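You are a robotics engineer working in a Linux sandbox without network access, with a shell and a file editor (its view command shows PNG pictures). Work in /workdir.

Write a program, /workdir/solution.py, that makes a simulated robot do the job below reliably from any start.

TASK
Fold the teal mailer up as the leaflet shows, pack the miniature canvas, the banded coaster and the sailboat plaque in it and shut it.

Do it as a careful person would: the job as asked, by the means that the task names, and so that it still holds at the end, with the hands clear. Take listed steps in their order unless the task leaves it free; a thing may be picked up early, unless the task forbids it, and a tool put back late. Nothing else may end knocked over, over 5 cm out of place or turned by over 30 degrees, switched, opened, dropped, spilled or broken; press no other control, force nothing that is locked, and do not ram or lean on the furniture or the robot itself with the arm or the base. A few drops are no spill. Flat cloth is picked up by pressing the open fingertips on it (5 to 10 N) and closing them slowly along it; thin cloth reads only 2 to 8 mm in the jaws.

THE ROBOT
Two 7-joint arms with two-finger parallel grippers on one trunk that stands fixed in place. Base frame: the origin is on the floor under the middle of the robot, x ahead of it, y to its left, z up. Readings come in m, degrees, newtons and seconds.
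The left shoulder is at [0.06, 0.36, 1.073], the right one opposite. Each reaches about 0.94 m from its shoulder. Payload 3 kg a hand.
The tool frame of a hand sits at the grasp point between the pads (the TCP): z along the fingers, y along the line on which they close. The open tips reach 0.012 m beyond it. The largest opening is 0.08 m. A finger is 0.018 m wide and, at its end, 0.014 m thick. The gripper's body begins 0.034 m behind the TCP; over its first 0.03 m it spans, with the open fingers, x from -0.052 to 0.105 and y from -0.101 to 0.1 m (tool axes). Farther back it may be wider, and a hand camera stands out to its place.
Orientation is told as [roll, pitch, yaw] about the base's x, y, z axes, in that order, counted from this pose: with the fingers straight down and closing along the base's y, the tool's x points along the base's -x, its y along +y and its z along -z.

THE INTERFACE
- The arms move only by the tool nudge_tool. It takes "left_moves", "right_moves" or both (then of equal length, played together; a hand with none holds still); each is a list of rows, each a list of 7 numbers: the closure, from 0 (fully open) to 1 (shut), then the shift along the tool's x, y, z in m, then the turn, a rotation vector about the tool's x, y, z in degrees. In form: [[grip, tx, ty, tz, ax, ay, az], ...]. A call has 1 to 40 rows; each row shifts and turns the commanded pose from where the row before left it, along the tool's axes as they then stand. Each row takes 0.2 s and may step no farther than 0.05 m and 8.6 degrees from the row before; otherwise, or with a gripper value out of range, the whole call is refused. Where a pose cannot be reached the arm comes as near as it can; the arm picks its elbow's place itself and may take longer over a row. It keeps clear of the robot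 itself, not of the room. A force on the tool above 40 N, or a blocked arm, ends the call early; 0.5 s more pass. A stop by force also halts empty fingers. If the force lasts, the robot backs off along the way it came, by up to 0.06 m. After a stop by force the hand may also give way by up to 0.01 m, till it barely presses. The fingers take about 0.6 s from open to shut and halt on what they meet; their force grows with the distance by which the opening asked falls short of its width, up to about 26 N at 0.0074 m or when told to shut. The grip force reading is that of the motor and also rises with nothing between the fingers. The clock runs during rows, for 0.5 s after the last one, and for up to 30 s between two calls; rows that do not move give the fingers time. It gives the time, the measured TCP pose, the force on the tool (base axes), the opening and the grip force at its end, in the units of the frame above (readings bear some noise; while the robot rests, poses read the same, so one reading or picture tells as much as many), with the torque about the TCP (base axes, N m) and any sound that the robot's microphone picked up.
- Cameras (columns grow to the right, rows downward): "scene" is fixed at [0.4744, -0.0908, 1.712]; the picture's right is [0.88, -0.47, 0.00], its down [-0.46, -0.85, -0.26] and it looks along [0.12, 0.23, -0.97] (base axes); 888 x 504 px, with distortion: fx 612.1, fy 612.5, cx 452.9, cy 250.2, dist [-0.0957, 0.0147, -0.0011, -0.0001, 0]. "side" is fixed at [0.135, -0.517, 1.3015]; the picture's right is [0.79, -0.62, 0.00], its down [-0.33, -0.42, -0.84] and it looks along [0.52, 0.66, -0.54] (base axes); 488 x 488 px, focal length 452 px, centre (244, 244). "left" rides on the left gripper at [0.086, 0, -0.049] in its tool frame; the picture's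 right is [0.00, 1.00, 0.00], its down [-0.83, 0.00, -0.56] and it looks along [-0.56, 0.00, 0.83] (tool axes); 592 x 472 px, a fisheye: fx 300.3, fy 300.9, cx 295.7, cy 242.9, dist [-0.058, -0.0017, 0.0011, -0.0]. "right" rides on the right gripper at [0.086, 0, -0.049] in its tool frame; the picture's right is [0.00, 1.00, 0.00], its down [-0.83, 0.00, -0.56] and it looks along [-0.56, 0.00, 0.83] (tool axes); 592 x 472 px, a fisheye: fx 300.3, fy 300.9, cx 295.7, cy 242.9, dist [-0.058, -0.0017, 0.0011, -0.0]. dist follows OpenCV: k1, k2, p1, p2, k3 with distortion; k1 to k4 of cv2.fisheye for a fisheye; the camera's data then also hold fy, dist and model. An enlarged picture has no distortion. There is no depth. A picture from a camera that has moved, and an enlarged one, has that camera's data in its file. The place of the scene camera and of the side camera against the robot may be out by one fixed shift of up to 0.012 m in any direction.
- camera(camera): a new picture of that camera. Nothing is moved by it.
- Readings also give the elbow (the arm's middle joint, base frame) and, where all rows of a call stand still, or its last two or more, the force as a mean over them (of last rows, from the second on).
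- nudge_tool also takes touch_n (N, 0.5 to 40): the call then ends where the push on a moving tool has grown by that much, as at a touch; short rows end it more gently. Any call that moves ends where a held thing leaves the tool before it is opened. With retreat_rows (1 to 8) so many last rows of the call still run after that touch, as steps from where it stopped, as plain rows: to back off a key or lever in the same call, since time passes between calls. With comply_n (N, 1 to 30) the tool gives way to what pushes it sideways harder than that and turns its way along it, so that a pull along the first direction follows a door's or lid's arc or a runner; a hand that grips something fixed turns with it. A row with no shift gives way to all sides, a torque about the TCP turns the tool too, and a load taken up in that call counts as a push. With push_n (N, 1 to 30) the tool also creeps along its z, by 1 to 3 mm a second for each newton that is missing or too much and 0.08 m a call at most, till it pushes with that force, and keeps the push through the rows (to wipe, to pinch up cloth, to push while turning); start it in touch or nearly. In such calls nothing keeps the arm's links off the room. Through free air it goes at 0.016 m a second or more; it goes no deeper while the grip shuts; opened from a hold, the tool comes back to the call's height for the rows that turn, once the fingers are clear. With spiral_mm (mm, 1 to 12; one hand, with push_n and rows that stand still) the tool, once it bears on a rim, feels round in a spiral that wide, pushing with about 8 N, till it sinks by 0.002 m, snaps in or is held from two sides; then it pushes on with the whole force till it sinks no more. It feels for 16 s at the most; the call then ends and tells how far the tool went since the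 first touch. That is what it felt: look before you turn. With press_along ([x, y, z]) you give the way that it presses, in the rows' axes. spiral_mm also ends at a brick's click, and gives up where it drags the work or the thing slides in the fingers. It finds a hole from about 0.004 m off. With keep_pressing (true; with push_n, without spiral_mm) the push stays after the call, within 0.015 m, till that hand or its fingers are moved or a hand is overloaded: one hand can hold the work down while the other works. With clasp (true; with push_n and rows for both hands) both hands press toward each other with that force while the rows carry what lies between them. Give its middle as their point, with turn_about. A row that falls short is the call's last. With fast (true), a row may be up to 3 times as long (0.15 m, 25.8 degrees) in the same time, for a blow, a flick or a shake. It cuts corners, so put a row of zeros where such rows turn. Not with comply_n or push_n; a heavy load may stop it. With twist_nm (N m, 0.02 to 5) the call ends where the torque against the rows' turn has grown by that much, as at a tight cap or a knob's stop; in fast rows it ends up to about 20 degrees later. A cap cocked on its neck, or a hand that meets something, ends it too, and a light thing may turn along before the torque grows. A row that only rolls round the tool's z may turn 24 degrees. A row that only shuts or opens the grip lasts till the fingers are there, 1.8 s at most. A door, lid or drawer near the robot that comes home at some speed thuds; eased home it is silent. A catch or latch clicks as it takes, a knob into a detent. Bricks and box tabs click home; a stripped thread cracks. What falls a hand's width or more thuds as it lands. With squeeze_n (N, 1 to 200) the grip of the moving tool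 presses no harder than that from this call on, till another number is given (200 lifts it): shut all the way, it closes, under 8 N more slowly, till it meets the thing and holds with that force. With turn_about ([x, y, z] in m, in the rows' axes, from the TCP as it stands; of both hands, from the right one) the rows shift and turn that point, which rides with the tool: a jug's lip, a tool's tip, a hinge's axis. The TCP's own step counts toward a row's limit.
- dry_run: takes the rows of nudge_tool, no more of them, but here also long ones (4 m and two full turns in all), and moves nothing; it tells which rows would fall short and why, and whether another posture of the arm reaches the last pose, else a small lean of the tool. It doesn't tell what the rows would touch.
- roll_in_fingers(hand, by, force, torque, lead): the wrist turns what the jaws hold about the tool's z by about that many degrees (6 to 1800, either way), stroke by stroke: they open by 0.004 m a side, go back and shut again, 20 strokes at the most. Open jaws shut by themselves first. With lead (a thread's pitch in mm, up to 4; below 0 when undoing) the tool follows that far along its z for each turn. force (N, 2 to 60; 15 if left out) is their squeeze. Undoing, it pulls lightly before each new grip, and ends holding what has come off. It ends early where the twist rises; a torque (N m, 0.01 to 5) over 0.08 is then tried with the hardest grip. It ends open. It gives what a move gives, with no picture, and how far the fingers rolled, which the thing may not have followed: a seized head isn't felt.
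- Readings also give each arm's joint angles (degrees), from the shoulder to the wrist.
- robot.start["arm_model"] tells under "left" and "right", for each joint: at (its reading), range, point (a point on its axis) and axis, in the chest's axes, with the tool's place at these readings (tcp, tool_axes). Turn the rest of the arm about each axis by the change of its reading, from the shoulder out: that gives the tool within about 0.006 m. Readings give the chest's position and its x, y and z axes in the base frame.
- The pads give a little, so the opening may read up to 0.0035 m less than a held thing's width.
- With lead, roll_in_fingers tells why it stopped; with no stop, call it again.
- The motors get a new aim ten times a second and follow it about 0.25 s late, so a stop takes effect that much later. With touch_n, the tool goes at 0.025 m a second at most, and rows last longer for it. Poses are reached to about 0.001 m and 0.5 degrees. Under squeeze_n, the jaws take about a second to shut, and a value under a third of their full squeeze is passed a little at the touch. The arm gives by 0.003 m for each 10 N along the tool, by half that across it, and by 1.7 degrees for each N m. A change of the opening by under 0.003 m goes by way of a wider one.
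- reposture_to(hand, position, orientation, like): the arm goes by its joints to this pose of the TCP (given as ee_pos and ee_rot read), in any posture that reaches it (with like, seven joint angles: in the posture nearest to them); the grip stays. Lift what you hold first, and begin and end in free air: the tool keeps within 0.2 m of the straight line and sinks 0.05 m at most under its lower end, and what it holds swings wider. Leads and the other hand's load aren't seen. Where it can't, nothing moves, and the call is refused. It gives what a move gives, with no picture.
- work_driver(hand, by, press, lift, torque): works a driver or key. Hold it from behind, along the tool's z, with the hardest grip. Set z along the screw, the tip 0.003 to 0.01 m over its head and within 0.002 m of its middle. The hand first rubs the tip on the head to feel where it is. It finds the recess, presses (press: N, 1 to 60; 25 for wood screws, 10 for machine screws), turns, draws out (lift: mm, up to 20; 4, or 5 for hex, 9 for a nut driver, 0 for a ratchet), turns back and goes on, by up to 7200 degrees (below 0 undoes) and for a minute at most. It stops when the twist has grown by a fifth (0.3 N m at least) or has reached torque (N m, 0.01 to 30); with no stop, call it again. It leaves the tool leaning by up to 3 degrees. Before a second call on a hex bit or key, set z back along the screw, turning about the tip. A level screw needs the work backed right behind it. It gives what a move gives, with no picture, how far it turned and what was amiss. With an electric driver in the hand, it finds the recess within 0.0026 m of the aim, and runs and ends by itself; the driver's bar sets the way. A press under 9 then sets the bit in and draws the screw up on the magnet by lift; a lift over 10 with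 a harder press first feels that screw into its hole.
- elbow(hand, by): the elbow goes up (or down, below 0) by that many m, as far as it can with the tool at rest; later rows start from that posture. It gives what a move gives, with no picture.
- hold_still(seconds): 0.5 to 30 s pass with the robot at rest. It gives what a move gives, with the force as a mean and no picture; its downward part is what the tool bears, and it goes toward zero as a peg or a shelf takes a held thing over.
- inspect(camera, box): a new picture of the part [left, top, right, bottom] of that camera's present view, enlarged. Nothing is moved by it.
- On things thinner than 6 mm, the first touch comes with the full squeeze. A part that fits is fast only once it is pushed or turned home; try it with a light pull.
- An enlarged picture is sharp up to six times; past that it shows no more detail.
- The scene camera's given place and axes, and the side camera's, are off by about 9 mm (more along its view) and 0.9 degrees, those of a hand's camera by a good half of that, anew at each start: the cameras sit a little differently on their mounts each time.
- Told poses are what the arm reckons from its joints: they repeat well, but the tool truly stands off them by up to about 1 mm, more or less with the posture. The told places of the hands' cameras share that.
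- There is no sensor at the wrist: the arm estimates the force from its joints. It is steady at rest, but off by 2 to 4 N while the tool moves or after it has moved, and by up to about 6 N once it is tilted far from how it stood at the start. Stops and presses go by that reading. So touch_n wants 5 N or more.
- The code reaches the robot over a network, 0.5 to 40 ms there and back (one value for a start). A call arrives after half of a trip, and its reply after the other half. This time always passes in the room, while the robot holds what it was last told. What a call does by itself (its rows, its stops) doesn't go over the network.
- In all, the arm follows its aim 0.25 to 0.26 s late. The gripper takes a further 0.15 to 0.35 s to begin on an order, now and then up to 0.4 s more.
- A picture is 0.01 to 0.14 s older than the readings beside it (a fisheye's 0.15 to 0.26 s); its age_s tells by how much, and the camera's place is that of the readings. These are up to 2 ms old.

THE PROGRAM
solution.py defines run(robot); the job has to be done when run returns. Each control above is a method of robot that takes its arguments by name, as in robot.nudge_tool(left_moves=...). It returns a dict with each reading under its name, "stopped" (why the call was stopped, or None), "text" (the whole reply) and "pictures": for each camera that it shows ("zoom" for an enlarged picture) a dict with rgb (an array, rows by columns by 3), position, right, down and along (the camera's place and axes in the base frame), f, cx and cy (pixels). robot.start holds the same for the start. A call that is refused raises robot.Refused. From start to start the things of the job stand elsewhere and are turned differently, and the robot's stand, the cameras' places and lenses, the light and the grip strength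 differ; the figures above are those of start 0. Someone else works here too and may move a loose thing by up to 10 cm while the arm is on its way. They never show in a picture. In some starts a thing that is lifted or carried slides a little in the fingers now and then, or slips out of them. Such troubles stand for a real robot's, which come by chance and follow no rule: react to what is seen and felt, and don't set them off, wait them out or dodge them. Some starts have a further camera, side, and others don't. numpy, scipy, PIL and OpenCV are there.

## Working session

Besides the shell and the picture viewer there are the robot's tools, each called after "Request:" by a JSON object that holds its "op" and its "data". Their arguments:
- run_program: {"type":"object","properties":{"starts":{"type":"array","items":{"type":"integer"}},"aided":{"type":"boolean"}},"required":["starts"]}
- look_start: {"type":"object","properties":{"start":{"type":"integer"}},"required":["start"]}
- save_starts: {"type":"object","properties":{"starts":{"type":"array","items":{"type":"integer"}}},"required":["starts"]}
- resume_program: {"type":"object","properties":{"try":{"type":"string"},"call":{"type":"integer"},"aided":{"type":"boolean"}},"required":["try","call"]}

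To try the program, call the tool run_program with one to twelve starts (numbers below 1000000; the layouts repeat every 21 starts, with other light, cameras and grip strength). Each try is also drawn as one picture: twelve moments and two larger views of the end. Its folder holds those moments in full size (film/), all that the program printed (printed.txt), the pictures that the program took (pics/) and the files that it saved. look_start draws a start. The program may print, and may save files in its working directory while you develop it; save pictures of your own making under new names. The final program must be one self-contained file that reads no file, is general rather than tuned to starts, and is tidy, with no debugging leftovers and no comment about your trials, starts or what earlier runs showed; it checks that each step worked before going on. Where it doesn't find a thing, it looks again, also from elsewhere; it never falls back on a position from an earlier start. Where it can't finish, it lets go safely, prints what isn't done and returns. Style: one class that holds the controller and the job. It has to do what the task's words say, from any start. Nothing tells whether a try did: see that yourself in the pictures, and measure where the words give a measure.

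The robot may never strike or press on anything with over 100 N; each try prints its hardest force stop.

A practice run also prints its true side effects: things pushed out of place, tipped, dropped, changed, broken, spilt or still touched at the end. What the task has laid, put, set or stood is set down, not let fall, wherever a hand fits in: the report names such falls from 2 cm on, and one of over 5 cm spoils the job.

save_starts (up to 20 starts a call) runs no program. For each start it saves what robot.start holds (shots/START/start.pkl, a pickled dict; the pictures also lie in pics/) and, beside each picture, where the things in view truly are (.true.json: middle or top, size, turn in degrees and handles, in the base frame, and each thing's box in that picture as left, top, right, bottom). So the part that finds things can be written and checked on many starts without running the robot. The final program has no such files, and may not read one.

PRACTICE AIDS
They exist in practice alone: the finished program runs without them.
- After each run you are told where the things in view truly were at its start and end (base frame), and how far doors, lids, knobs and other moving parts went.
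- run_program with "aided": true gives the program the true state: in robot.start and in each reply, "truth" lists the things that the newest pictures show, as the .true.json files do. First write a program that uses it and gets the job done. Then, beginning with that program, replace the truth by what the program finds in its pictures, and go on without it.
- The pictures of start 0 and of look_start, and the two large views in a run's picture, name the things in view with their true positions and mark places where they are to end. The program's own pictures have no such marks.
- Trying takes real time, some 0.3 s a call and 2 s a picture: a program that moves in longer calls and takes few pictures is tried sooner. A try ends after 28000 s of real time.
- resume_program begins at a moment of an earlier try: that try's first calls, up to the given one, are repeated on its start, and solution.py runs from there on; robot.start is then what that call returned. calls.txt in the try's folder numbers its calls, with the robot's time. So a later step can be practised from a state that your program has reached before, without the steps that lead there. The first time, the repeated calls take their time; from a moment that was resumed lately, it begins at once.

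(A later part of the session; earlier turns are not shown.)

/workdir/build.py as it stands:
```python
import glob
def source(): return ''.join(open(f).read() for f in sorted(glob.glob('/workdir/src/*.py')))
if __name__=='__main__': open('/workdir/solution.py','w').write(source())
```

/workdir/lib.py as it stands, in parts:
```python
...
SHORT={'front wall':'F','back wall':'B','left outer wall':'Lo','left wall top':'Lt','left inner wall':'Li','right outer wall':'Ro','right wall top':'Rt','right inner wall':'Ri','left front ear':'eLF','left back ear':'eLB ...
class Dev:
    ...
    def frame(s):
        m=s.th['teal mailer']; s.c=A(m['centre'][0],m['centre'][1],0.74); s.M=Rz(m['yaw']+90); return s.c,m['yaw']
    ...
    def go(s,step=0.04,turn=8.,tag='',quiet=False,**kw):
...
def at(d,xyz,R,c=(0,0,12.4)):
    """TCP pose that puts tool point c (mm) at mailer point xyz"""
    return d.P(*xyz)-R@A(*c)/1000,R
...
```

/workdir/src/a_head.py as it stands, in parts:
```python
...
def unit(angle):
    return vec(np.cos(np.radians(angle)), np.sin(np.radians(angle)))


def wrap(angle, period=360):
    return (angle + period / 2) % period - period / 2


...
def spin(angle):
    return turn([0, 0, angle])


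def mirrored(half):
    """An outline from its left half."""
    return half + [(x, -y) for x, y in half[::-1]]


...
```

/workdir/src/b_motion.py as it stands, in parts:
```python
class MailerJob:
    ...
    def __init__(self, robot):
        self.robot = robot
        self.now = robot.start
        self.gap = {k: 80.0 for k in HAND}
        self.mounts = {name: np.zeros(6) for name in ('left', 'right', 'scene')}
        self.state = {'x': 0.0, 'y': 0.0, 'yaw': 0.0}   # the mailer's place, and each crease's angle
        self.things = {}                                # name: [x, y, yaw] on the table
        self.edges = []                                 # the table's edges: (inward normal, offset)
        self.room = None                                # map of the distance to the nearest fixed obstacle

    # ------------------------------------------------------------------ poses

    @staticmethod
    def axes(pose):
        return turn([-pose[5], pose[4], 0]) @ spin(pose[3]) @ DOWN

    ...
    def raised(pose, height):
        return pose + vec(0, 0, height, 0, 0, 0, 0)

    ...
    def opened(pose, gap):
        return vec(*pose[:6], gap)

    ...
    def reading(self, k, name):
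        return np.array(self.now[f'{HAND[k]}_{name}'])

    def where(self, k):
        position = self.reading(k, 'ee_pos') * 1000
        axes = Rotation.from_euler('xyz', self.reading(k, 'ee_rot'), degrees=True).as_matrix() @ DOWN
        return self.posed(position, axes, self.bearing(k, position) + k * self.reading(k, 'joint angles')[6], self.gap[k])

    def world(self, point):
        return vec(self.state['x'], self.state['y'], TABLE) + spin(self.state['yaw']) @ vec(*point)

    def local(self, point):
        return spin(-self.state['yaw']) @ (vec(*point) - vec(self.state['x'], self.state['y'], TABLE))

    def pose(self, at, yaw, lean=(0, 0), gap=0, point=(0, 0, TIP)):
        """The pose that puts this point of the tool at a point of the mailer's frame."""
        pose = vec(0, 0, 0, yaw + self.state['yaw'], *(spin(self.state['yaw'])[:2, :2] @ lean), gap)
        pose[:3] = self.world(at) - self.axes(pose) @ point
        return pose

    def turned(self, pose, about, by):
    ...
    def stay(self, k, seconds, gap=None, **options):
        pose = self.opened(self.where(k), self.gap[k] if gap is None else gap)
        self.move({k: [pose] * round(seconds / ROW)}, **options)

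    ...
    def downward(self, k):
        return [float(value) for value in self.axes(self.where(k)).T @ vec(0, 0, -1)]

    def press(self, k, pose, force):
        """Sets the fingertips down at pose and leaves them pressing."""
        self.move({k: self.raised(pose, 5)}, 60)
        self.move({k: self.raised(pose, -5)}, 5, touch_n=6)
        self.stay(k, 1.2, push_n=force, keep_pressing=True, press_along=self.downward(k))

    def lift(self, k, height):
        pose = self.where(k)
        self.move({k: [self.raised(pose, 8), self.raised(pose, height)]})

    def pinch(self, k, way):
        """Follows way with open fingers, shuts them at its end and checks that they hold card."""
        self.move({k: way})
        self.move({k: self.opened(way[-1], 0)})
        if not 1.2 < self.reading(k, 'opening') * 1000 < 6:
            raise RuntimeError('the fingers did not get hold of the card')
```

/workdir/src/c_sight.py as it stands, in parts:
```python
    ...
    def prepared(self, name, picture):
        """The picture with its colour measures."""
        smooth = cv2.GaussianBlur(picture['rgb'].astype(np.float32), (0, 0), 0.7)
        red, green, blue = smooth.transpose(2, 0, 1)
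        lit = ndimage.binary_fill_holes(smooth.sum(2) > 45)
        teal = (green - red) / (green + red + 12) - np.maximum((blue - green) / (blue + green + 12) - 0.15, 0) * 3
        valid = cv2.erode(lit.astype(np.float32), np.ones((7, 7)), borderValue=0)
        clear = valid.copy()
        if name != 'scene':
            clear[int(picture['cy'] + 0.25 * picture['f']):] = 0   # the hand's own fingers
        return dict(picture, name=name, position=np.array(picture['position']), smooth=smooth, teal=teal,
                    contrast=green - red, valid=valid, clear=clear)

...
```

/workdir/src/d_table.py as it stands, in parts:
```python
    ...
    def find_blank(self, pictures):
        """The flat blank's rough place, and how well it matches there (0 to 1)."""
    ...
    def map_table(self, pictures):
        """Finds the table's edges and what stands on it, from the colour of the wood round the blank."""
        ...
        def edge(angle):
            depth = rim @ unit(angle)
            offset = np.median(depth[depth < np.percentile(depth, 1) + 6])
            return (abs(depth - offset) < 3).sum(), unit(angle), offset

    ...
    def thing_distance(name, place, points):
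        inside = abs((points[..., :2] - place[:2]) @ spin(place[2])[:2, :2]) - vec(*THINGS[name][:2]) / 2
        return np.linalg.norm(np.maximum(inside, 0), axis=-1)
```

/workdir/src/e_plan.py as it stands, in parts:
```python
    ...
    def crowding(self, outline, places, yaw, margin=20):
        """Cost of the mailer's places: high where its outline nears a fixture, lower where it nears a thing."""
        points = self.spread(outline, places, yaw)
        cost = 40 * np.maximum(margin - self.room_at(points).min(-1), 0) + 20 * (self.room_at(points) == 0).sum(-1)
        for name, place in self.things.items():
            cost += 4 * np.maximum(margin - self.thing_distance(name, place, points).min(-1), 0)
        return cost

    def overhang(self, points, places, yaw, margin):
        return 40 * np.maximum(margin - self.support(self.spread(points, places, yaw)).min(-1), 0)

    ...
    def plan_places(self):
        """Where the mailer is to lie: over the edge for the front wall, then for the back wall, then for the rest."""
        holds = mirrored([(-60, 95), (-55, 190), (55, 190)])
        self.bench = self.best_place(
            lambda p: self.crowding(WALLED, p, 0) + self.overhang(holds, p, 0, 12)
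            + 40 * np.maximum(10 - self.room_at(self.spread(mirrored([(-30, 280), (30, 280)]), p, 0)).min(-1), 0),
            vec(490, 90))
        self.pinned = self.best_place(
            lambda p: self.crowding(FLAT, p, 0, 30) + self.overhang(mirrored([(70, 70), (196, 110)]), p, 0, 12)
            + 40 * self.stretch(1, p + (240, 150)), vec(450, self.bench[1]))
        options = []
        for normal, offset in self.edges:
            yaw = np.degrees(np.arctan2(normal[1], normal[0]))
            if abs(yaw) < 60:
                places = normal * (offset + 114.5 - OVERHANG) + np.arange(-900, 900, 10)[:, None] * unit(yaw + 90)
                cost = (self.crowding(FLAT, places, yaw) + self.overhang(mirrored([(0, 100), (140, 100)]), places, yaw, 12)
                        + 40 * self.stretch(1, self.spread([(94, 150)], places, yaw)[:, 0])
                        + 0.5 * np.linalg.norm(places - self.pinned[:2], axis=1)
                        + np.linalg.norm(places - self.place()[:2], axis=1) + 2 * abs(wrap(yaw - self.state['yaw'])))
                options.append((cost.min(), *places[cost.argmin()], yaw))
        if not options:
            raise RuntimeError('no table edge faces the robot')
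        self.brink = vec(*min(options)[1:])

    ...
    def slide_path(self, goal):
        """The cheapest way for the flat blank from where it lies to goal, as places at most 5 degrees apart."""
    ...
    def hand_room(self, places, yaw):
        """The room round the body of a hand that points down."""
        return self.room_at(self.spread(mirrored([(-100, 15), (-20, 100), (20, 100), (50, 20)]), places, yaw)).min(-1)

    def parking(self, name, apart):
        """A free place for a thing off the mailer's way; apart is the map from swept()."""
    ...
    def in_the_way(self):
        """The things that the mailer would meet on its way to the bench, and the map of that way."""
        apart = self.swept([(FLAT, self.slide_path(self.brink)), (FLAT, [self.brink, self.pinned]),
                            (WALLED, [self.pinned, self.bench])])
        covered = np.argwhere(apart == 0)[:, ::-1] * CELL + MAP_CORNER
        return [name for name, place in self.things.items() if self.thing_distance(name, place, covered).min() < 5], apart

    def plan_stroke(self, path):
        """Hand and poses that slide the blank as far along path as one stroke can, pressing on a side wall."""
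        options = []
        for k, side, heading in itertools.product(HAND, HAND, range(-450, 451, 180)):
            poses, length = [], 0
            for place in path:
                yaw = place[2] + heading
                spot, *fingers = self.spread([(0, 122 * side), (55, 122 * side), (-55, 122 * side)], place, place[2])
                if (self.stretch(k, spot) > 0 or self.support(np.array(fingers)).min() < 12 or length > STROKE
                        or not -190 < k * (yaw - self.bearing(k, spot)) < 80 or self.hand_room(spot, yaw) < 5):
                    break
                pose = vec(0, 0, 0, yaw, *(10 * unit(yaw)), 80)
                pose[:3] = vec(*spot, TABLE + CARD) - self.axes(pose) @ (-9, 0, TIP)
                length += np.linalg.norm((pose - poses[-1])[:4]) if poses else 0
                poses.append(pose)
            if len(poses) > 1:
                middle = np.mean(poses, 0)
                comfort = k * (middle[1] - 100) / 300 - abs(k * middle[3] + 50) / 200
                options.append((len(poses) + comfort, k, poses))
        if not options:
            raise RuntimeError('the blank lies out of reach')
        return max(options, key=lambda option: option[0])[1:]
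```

```bash
cd /workdir; cat core.py; cat solution.py | head -60
```

```text
"""dev motion layer. A pose is [x,y,z (mm, base frame), yaw, lean x, lean y (deg), gap (mm)]"""
import numpy as np, cv2
from scipy.spatial.transform import Rotation as Rot
from lib import SHORT, project
np.set_printoptions(precision=1,suppress=True,linewidth=170)
DOWN=np.diag([-1.,1.,-1.]); TIP=12.4; TABLE=740.
SIDE={'left':1,'right':-1}; HAND={1:'left',-1:'right'}
def A(*a): return np.array(a,float)
def turn(v): return Rot.from_rotvec(v,degrees=True).as_matrix()
def spin(d): return turn([0,0,d])
def axes(p): return turn([-p[5],p[4],0])@spin(p[3])@DOWN
def cs(d): return A(np.cos(np.radians(d)),np.sin(np.radians(d)))
def swing(R):
    up=-R[:,2]; n=np.hypot(*up[:2]); lean=up[:2]/max(n,1e-9)*np.degrees(np.arctan2(n,up[2]))
    F=turn([-lean[1],lean[0],0]).T@R@DOWN
    return np.degrees(np.arctan2(F[1,0],F[0,0])),*lean
class Stop(Exception): pass
def guarded(f):
    def run(robot):
        s=Core(robot)
        try: f(s)
        except Stop: print('STOPPED'); s.cam('side')
    return run
class Core:
    strict=True; joints=True
    def __init__(s,robot):
        s.r=robot; s.told={}; s.th={}; s.note(robot.start); s.gap={}
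        for h in SIDE:
            o=s.now[h+'_opening']*1000; s.gap[h]=80. if o>78 else 0. if o<8 else o
        s.c=A(500,100,TABLE); s.yaw=0.
    def note(s,r):
        if 'left_ee_pos' in r: s.now=r
        s.fresh=set()
        for t in r.get('truth',[]): s.th[t['name']]=t; s.fresh.add(t['name'])
        return r
    def cam(s,c): return s.note(s.r.camera(camera=c))['pictures'][c]
    def truth_frame(s):
        m=s.th['teal mailer']; s.c=A(m['centre'][0]*1000,m['centre'][1]*1000,TABLE); s.yaw=(m['yaw']+270)%360-180
    def ang(s,k): return s.th.get('teal mailer '+{v:n for n,v in SHORT.items()}[k],{'now':75})['now']
    def world(s,p): return s.c+spin(s.yaw)@np.asarray(p,float)
    def local(s,p): return spin(s.yaw).T@(np.asarray(p,float)-s.c)
    def where(s,h):
        p=np.array(s.now[h+'_ee_pos'])*1000
        yaw,lx,ly=swing(Rot.from_euler('xyz',s.now[h+'_ee_rot'],degrees=True).as_matrix()@DOWN)
        guess=np.degrees(np.arctan2(p[1]-360*SIDE[h],p[0]-60))+SIDE[h]*s.now[h+'_joint angles'][6]
        return A(*p,guess+(yaw-guess+180)%360-180,lx,ly,s.gap[h])
    def pose(s,at,yaw,lean=(0,0),gap=0,point=(0,0,TIP)):
        p=A(0,0,0,yaw+s.yaw,*(spin(s.yaw)[:2,:2]@lean),gap); p[:3]=s.world(at)-axes(p)@point; return p
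    def tip(s,h,point=(0,0,TIP)):
        p=s.where(h); return s.local(p[:3]+axes(p)@point)
    def move(s,ways,speed=180,tag=None,rate=40,**kw):
        ways={h:[s.where(h)]+(list(w) if np.ndim(w)==2 else [w]) for h,w in ways.items()}
        rows={h:[] for h in ways}
        for i in range(1,max(map(len,ways.values()))):
            seg={h:(w[min(i-1,len(w)-1)],w[min(i,len(w)-1)]) for h,w in ways.items()}
            n=int(max(max(np.linalg.norm((b-a)[:3])/speed*5,np.linalg.norm((b-a)[3:6])/rate*5) for a,b in seg.values())+0.999) or 1
            for h,(a,b) in seg.items():
                for k in range(n):
                    p,q=a+(b-a)*k/n,a+(b-a)*(k+1)/n; R=axes(p)
                    rows[h].append([float(v) for v in (np.clip(1-b[6]/80,0,1),*(R.T@(q-p)[:3]/1000),*Rot.from_matrix(R.T@axes(q)).as_rotvec(degrees=True))])
        for h,w in ways.items(): s.gap[h]=w[-1][6]
        for i in range(0,len(rows[h]),40):
            r=s.note(s.r.nudge_tool(**{h+'_moves':v[i:i+40] for h,v in rows.items()},**kw))
            if r['stopped']: break
        extra=[l for l in r['text'].split('\n') if not any(l.startswith(k) for k in ('t:','left_','right_','chest','left joints','right joints','stops so far'))]
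        extra=[e for e in extra if not (tag is None and ('touch_n' in kw and '40 N' not in e or 'push_n' in kw and not r['stopped']))]
        if tag is not None or extra: s.show(tag,ways,extra)
        if s.strict and ('out of reach' in r['text'] or 'limit at 40' in r['text']): raise Stop()
        return r
    def show(s,tag,hs=SIDE,extra=()):
        o=f"[{s.now['t']:.0f}] {tag}"
        for h in hs:
            o+=f" |{h[0].upper()} {s.tip(h).round().astype(int)} F{(spin(s.yaw).T@s.now[h+'_wrist_force']).round().astype(int)} op{s.now[h+'_opening']*1000:.1f}"
            if s.joints: o+=f" q{np.round(s.now[h+'_joint angles']).astype(int)}"
            if isinstance(hs,dict) and np.ndim(hs[h]):
                e=(s.where(h)-hs[h][-1])[:6]
                if np.abs(e).max()>2: o+=f" err{e}"
        o+=' |'
        for k,v in SHORT.items():
            n='teal mailer '+k
            if n in s.fresh and abs(s.th[n]['now']-s.told.get(v,0))>1.5: s.told[v]=s.th[n]['now']; o+=f" {v}={s.th[n]['now']:.0f}"
        if 'teal mailer' in s.fresh:
            m=s.th['teal mailer']; o+=f" M{s.local(np.array(m['centre'])*1000).round().astype(int).tolist()} {(m['yaw']+270-s.yaw)%360-180:.0f}/{m.get('tilt')}"
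        print(' '.join(o.split()),*[e[:150] for e in extra])
    def dry(s,ways):
        rows={}
        for h,w in ways.items():
            w=[s.where(h)]+list(w); rows[h+'_moves']=[[float(v) for v in (np.clip(1-q[6]/80,0,1),*(axes(p).T@(q-p)[:3]/1000),*Rot.from_matrix(axes(p).T@axes(q)).as_rotvec(degrees=True))] for p,q in zip(w,w[1:])]
        return s.r.dry_run(**rows)['text']
    def raised(s,p,dz): return p+A(0,0,dz,0,0,0,0)
    def press(s,h,p,force=16):
        s.move({h:s.raised(p,4)},60)
        s.move({h:s.raised(p,-5)},5,touch_n=6)
        s.move({h:[s.where(h)]*6},push_n=force,keep_pressing=True,press_along=list(axes(p).T@A(0,0,-1)))
    def lift(s,h,dz=60,tag=None):
        p=s.where(h); s.move({h:[s.raised(p,8),s.raised(p,dz)]},tag=tag)
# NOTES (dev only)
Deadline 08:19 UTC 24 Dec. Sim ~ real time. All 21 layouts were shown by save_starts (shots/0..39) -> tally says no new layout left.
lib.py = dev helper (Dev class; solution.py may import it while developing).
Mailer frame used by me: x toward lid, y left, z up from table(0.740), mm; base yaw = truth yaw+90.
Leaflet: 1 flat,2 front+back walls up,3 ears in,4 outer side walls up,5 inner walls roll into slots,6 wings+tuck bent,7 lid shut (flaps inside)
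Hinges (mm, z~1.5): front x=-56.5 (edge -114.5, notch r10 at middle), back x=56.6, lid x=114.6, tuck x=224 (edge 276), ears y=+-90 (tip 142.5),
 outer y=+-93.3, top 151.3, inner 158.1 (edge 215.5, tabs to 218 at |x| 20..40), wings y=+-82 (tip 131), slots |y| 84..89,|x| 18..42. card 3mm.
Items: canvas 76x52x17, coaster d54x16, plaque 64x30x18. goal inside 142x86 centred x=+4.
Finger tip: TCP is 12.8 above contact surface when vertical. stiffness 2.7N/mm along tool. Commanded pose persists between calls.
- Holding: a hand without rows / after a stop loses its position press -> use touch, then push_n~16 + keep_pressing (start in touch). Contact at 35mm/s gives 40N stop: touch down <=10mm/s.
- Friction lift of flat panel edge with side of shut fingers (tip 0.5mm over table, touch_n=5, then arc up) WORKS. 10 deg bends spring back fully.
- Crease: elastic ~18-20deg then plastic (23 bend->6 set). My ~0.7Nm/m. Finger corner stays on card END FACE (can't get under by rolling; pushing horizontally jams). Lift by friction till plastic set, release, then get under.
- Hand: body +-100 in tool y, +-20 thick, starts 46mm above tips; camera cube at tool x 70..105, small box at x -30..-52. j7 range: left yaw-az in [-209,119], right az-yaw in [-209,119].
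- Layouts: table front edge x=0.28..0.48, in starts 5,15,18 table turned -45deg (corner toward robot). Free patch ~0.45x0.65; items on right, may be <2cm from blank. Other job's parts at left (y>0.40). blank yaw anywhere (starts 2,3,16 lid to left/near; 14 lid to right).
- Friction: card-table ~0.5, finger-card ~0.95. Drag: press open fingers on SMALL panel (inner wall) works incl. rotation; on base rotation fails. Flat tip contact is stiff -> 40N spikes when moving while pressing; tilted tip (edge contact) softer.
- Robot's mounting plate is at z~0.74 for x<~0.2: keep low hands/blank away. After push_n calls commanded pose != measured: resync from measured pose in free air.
## PLAN (context 2)
Canonical: lid away from robot (frame yaw +-25), reposition by two-hand drag. Keep leaflet order.
1 front wall: holder on base, friction lift ~35, release, lift again, push to 112.
2 back wall: L pinches front wall and tips blank, R hooks under tuck side edge (lean out 50), L presses base, R to 78; L presses on side chain, R on to 108.
3 ears: holder on opposite side chain; fingertip push (back ears: forward-leaning rake). 4 side chain: holder pinches front wall (y=-+45), rolls blank, other hand hooks end edge.
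5 inner wall: open hand tool y across wall, inner finger pushes over, squeeze. 6 push lid back, pack (tool y along y). 7 wings by pinch, tuck, shut.
import sys; sys.path.insert(0,'/workdir')
from steps import *
import pickle
@guarded
def run(s):
    s.strict=False; s.truth_frame(); m=s.world((60,0,0)); s.c=m; s.yaw=0; out=[]
    def snap(*cs):
        wait(s,.5)
        for c in cs: out.append((c,s.cam(c)))
    side=lambda k:s.pose((-40,190*k,250),-90*k,(0,12*k),80)
    s.move(both(side),tag='side'); snap(L,R,'scene')
    for k in (1,-1):
        h=HAND[k]
        s.move({h:s.pose((-110,60*k,230),0,(0,12*k),80)},tag='front'); snap(h)
        s.move({h:s.pose((-90,90*k,130),-45*k,(-12,20*k),80)},tag='low'); snap(h)
        s.move({h:side(k)})
    s.move(both(lambda k:A(380,420*k,1050,-90*k,0,0,80)),tag='clear'); snap('scene')
    pickle.dump((out,s.th),open('views.pkl','wb'))
```

```bash
cd /workdir; python3 - <<'E'
import re
p='src/e_plan.py'; s=open(p).read()
s=s.replace("cost += 4 * np.maximum(margin - self.thing_distance","cost += 2 * np.maximum(margin - self.thing_distance")
s=s.replace("lambda p: self.crowding(WALLED, p, 0) + self.overhang(holds, p, 0, 12)\n","lambda p: self.crowding(WALLED, p, 0) + self.overhang(holds, p, 0, 12) + 3 * np.maximum(p[..., 0] - 560, 0)\n")
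open(p,'w').write(s)
p='src/b_motion.py'; s=open(p).read()
s=s.replace("""        self.room = None                                # map of the distance to the nearest fixed obstacle
""","""        self.room = None                                # map of the distance to the nearest fixed obstacle
        self.brink = self.pinned = self.bench = None    # the mailer's places, see plan_places
        self.packed = []
""")
s=s.replace('''    def pose(self, at, yaw, lean=(0, 0), gap=0, point=(0, 0, TIP)):
        """The pose that puts this point of the tool at a point of the mailer's frame."""
        pose = vec(0, 0, 0, yaw + self.state['yaw'], *(spin(self.state['yaw'])[:2, :2] @ lean), gap)
        pose[:3] = self.world(at) - self.axes(pose) @ point
        return pose
''','''    def over(self, place, height, yaw, lean=(0, 0), gap=80, point=(0, 0, TIP)):
        """The pose that puts this point of the tool at a height over a place on the table."""
        pose = vec(0, 0, 0, yaw, *lean, gap)
        pose[:3] = vec(*place[:2], TABLE + height) - self.axes(pose) @ point
        return pose

    def pose(self, at, yaw, lean=(0, 0), gap=0, point=(0, 0, TIP)):
        """The pose that puts this point of the tool at a point of the mailer's frame."""
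        heading = self.state['yaw']
        return self.over(self.world(at), at[2], yaw + heading, spin(heading)[:2, :2] @ lean, gap, point)
''')
s=s.replace('''    def pinch(self, k, way):''','''    def travel(self, k, goal, height=110):
        """Goes to goal by way of this height of the fingertips."""
        ends = [self.raised(pose, max(TABLE + TIP + height - pose[2], 0)) for pose in (self.where(k), goal)]
        self.move({k: ends + [goal]}, 220)

    def rest(self, *hands):
        """Takes hands up and aside, out of the scene camera's view."""
        for k in hands:
            goal = self.over((400, 400 * k), 280, -60 * k, (0, 10 * k))
            if np.linalg.norm((goal - self.where(k))[:6]) > 10:
                self.move({k: [self.raised(self.where(k), max(TABLE + 130 - self.where(k)[2], 0)), goal]}, 220)

    def pinch(self, k, way):''')
open(p,'w').write(s)
p='src/e_plan.py'; s=open(p).read()
s=s.replace("""                pose = vec(0, 0, 0, yaw, *(10 * unit(yaw)), 80)
                pose[:3] = vec(*spot, TABLE + CARD) - self.axes(pose) @ (-9, 0, TIP)
""","""                pose = self.over(spot, CARD, yaw, 10 * unit(yaw), 80, (-9, 0, TIP))
""")
open(p,'w').write(s)
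E
cat > src/f_things.py <<'E'

    # ------------------------------------------------------------------ the things

    def search_thing(self, name):
        """Looks for a thing all over the table: with the scene camera, then from several places."""
        self.rest(1, -1)
        place = self.find_thing(name, self.snap('scene', 'right', 'left'))
        for spot in ((420, -120), (600, -120), (560, 120), (420, 200)):
            if place is None:
                self.travel(-1, self.over(spot, 280, 0), 280)
                place = self.find_thing(name, self.snap('right'))
        if place is None:
            raise RuntimeError(f'the {name} was not found')
        self.things[name] = place

    def grip_pose(self, name, place, height):
        """The right hand's pose over a thing, turned so that its fingers are clear of the other things."""
        width = THINGS[name][GRIP_TURN[name] == 0]
        gap = min(width + 18, 80)
        yaws = np.arange(-60, 91, 15) if name == 'coaster' else [wrap(place[2] + GRIP_TURN[name] - 20, 180) + 20]

        def cost(yaw):
            fingers = self.spread(mirrored([(-9, gap / 2 + 14), (9, gap / 2 + 14), (0, gap / 2)]), place, yaw)
            apart = min([self.thing_distance(other, at, fingers).min() for other, at in self.things.items()
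                         if other != name] + [self.hand_room(place, yaw), 15])
            return abs(yaw) - 20 * apart

        return self.over(place, height, min(yaws, key=cost), gap=gap)

    def approach(self, name):
        """Brings the right hand just over a thing, following it if it has been moved."""
        self.travel(-1, self.grip_pose(name, self.things[name], 110))
        for _ in range(6):
            last, place = self.things[name], self.find_thing(name, self.snap('right'), self.things[name])
            if place is None:
                self.search_thing(name)
                self.travel(-1, self.grip_pose(name, self.things[name], 110))
                continue
            self.things[name] = place
            if np.linalg.norm((place - last)[:2]) < 5 and self.where(-1)[2] < TABLE + 70:
                return
            self.move({-1: self.grip_pose(name, place, 34)})
        raise RuntimeError(f'the hand did not get over the {name}')

    def holds(self, name):
        return abs(self.reading(-1, 'opening') * 1000 + 1 - THINGS[name][GRIP_TURN[name] == 0]) < 4.5

    def pick(self, name):
        """Takes a thing from the table. Returns whether the fingers hold it."""
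        self.approach(name)
        pose = self.grip_pose(name, self.things[name], 3)
        self.move({-1: self.raised(pose, 24)})
        if not self.move({-1: pose}, 14, touch_n=9):
            self.move({-1: self.opened(pose, 0)})
            if self.holds(name) and self.carry(name, [self.opened(self.raised(pose, 26), 0)]):
                return True
        self.stay(-1, 0.8, pose[6])
        self.lift(-1, 60)
        return False

    def carry(self, name, way, speed=140, **options):
        """Moves the hand that holds a thing. Returns whether it still holds it."""
        try:
            self.move({-1: way}, speed, carrying=True, **options)
        except RuntimeError as error:
            if 'left the tool' not in str(error):
                raise
            return False
        return self.holds(name)

    def set_down(self, name, pose, gap):
        """Lowers the held thing to pose, or till it bears, and lets go. Returns whether it was held till then."""
        held = self.carry(name, [self.raised(pose, 12)], 60) and self.carry(name, [self.raised(pose, -2)], 8, touch_n=6)
        self.stay(-1, 0.8, gap)
        return held

    def park(self, name, apart):
        """Sets a thing down off the mailer's way."""
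        self.rest(1)
        for _ in range(4):
            if self.pick(name):
                place, here = self.parking(name, apart), self.where(-1)
                goal = self.over(place, 3, wrap(place[2] + GRIP_TURN[name] - 20, 180) + 20, gap=0)
                gap = self.grip_pose(name, place, 0)[6]
                if self.carry(name, [self.raised(goal, here[2] - goal[2])]) and self.set_down(name, goal, gap):
                    self.things[name] = place
                    return self.lift(-1, 60)
                self.things[name][:2] = self.where(-1)[:2]
        raise RuntimeError(f'the {name} could not be moved out of the way')
E
cat > src/g_blank.py <<'E'

    # ------------------------------------------------------------------ the flat blank

    def survey(self):
        """Looks at the table from several sides; finds the blank, the cameras' errors, the things and the room."""
        pictures = [self.prepared(name, self.now['pictures'][name]) for name in self.mounts]
        for _ in range(3):
            self.state, score = self.find_blank(pictures)
            middle = self.world((60, 0, 0))[:2] if score > 0.4 else vec(520, 100)
            beside = {k: self.over(middle + (-50, 190 * k), 270, -90 * k, (0, 12 * k)) for k in HAND}
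            self.move(beside)
            pictures += self.snap('left', 'right')
            self.state, score = self.find_blank(pictures)
            if score > 0.65:
                break
        else:
            raise RuntimeError('the mailer was not found')
        middle, close = self.world((60, 0, 0))[:2], []
        for k in HAND:
            self.move({k: self.over(np.maximum(middle + (-110, 60 * k), (380, -200)), 230, 0, (0, 12 * k))})
            pictures += self.snap(HAND[k])
            self.move({k: self.over(np.maximum(middle + (-60, 110 * k), (410, -200)), 140, -45 * k, (0, 20 * k))})
            close += self.snap(HAND[k])
            self.rest(k)
        pictures = pictures[3:] + self.snap('scene')
        spread = {'x': 15, 'y': 15, 'yaw': 5, **{name: 0.5 for name in PANELS if name != 'floor'}}
        state, _ = self.fit(pictures + close, self.state, spread, calibrate=True)
        self.state = {name: state[name] for name in self.state}
        for name in THINGS:
            place = self.find_thing(name, [pictures[-1], pictures[-2]])
            if place is None:
                self.search_thing(name)
            else:
                self.things[name] = place
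        self.map_table(pictures)

    def see_blank(self, k):
        """Finds the flat blank anew, with the scene camera and with hand k's."""
        for view in range(3):
            if view < 2:
                self.travel(k, self.over(self.world((60, 0, 0))[:2] + (-60, (130 + 80 * view) * k), 230, -70 * k, (0, 12 * k)))
            else:
                self.rest(1, -1)
            pictures = self.snap(HAND[k], 'scene')
            state, score = self.find_blank(pictures)
            if score > 0.6:
                self.state, _ = self.fit(pictures, state, {'x': 10, 'y': 10, 'yaw': 4})
                return
        raise RuntimeError('the blank was lost from sight')

    def clear_way(self):
        """Plans the mailer's places and moves the things that lie on its way."""
        for _ in range(5):
            self.plan_places()
            names, apart = self.in_the_way()
            if not names:
                return
            for name in names:
                self.park(name, apart)

    def slide_to_brink(self):
        """Slides the blank under the fingertips till its front wall overhangs the table's edge."""
        for _ in range(12):
            miss = self.local((*self.brink[:2], TABLE))
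            if abs(miss[0]) < 6 and abs(miss[1]) < 25 and abs(wrap(self.brink[2] - self.state['yaw'])) < 4:
                return
            k, poses = self.plan_stroke(self.slide_path(self.brink))
            self.rest(-k)
            self.travel(k, self.raised(poses[0], 25))
            self.press(k, poses[0], 10)
            sunk = self.where(k)[2] - poses[0][2]
            self.move({k: [self.raised(pose, sunk) for pose in poses[:1] + poses]}, 70, 30,
                      push_n=10, press_along=self.downward(k))
            self.lift(k, 40)
            self.see_blank(k)
        raise RuntimeError('the blank could not be slid to the edge')
E
cat > dev.py <<'E'
"""dev harness: logs, truth comparison, checkpoints"""
import pickle,time,traceback,sys
sys.path.insert(0,'/workdir')
import build
exec(compile(build.source(),'/workdir/all.py','exec'))
np.set_printoptions(precision=1,suppress=True,linewidth=200)
from lib import SHORT
CODE={'front':'F','back':'B','lid':'lid','tuck':'tuck'}
class Proxy:
    def __init__(s,r): s.r=r; s.n=0; s.th={}; s.fresh=set(); s.start=r.start; s.Refused=r.Refused; s.note(r.start)
    def note(s,r):
        for t in r.get('truth',[]): s.th[t['name']]=t; s.fresh.add(t['name'])
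        return r
    def __getattr__(s,name):
        def call(**kw): s.n+=1; return s.note(getattr(s.r,name)(**kw))
        return call
class Dev(MailerJob):
    looks=0
    def log(s,*a): print(f"[{s.now['t']:.0f} #{s.robot.n}]",*a,file=open('log.txt','a'))
    def truth(s):
        th=s.robot.th; out={}
        if 'teal mailer' in s.robot.fresh:
            m=th['teal mailer']; out=dict(x=m['centre'][0]*1000,y=m['centre'][1]*1000,yaw=wrap(m['yaw']+90))
        for k,v in SHORT.items():
            if 'teal mailer '+k in s.robot.fresh: out[KEY[v]]=th['teal mailer '+k]['now']
        return out
    def move(s,ways,*a,**kw):
        f=sys._getframe(1); names=[]
        while f and len(names)<2:
            if f.f_code.co_name not in ('move','<dictcomp>'): names.append(f.f_code.co_name)
            f=f.f_back
        try: return super().move(ways,*a,**kw)
        finally:
            o=''
            for k in ways:
                p=s.where(k); o+=f" |{HAND[k][0].upper()} {s.local(p[:3]+s.axes(p)@vec(0,0,TIP)).round().astype(int)} F{(spin(-s.state['yaw'])@s.reading(k,'wrist_force')).round().astype(int)} op{s.reading(k,'opening')*1000:.1f} q{s.reading(k,'joint angles').round().astype(int)}"
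            ex=[l[:110] for l in s.now['text'].split('\n') if not l.startswith(('t:','left_','right_','chest','stops so far'))]
            s.log('  '+'<'.join(names),' '.join(o.split()),*ex)
    def snap(s,*c):
        s.robot.fresh=set(); return super().snap(*c)
    def fit(s,pictures,state,spread,*a,**kw):
        t=time.time(); st,met=super().fit(pictures,state,spread,*a,**kw); tr=s.truth(); s.looks+=1
        raw=[{k:v for k,v in p.items() if k not in ('smooth','teal','contrast','valid','clear')} for p in pictures]
        pickle.dump(dict(pictures=raw,prior=state,spread=spread,fit=st,truth=tr,mounts=s.mounts,who=sys._getframe(2).f_code.co_name),open(f'look{s.robot.n:04d}.pkl','wb'))
        m=np.sum(list(met.values()),0)
        s.log('FIT',sys._getframe(2).f_code.co_name,f'{m[0]}/{m[1]}',' '.join(f"{NAME.get(n,n)}={st[n]:.0f}"+(f"({wrap(st[n]-tr[n]):+.1f})" if n in tr else '') for n in spread if spread[n]>0.6),f'{time.time()-t:.1f}s')
        return st,met
    def find_thing(s,name,*a,**kw):
        p=super().find_thing(name,*a,**kw); tr=[v for k,v in s.robot.th.items() if k.endswith(name)]
        s.log('THING',name,p,wrap(p-vec(tr[0]['centre'][0]*1000,tr[0]['centre'][1]*1000,tr[0]['yaw'])) if tr and p is not None else ''); return p
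    def plan_places(s):
        super().plan_places(); s.log('PLAN',s.place(),s.brink,s.pinned,s.bench,s.edges)
    def save(s,name):
        d={k:v for k,v in s.__dict__.items() if k not in ('robot','now')}; pickle.dump(d,open(f'ck_{name}.pkl','wb')); s.log('CHECKPOINT',name,s.robot.n,{NAME.get(k,k):round(v) for k,v in s.truth().items()})
KEY={'F':'front','B':'back','lid':'lid','tuck':'tuck'}
for k,c in ((1,'L'),(-1,'R')): KEY.update({c+'o':('outer',k),c+'t':('rim',k),c+'i':('inner',k),'e'+c+'F':('front ear',k),'e'+c+'B':('back ear',k),'w'+c:('wing',k)})
NAME={v:k for k,v in KEY.items()}
def runner(steps,ck=None):
    def run(robot):
        s=Dev(Proxy(robot))
        if ck: s.__dict__.update(pickle.load(open('/workdir/runs/'+ck,'rb')))
        try:
            for st in steps:
                eval('s.'+st+('' if '(' in st else '()')) if isinstance(st,str) else st(s)
                if isinstance(st,str): s.save(re.sub(r'\W+','',st.replace('-','m')))
            print('OK',round(s.now['t']))
        except Exception as e:
            s.log(traceback.format_exc()); print('FAILED',st,round(s.now['t']),repr(e)[:200])
    return run
E
grep -n "SHORT" lib.py | head -3; cat > solution.py <<'E'
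import sys; sys.path.insert(0,'/workdir')
import dev
run=dev.runner(['survey','clear_way','slide_to_brink'])
E
python3 -c "import dev; print(dev.SHORT)"; head -5 runs/093_start11/calls.txt; ls runs/093_start11
```

```text
25:SHORT={'front wall':'F','back wall':'B','left outer wall':'Lo','left wall top':'Lt','left inner wall':'Li','right outer wall':'Ro','right wall top':'Rt','right inner wall':'Ri','left front ear':'eLF','left back ear':'eLB','right front ear':'eRF','right back ear':'eRB','lid':'lid','left lid wing':'wL','right lid wing':'wR','tuck flap':'tuck'}
83:        for k,v in SHORT.items():
{'front wall': 'F', 'back wall': 'B', 'left outer wall': 'Lo', 'left wall top': 'Lt', 'left inner wall': 'Li', 'right outer wall': 'Ro', 'right wall top': 'Rt', 'right inner wall': 'Ri', 'left front ear': 'eLF', 'left back ear': 'eLB', 'right front ear': 'eRF', 'right back ear': 'eRB', 'lid': 'lid', 'left lid wing': 'wL', 'right lid wing': 'wR', 'tuck flap': 'tuck'}
1 3.0 s nudge_tool
2 4.0 s hold_still
3 4.0 s camera
4 4.0 s camera
5 4.0 s camera
calls.txt
film
film.png
pics
printed.txt
solution.py
views.pkl
```

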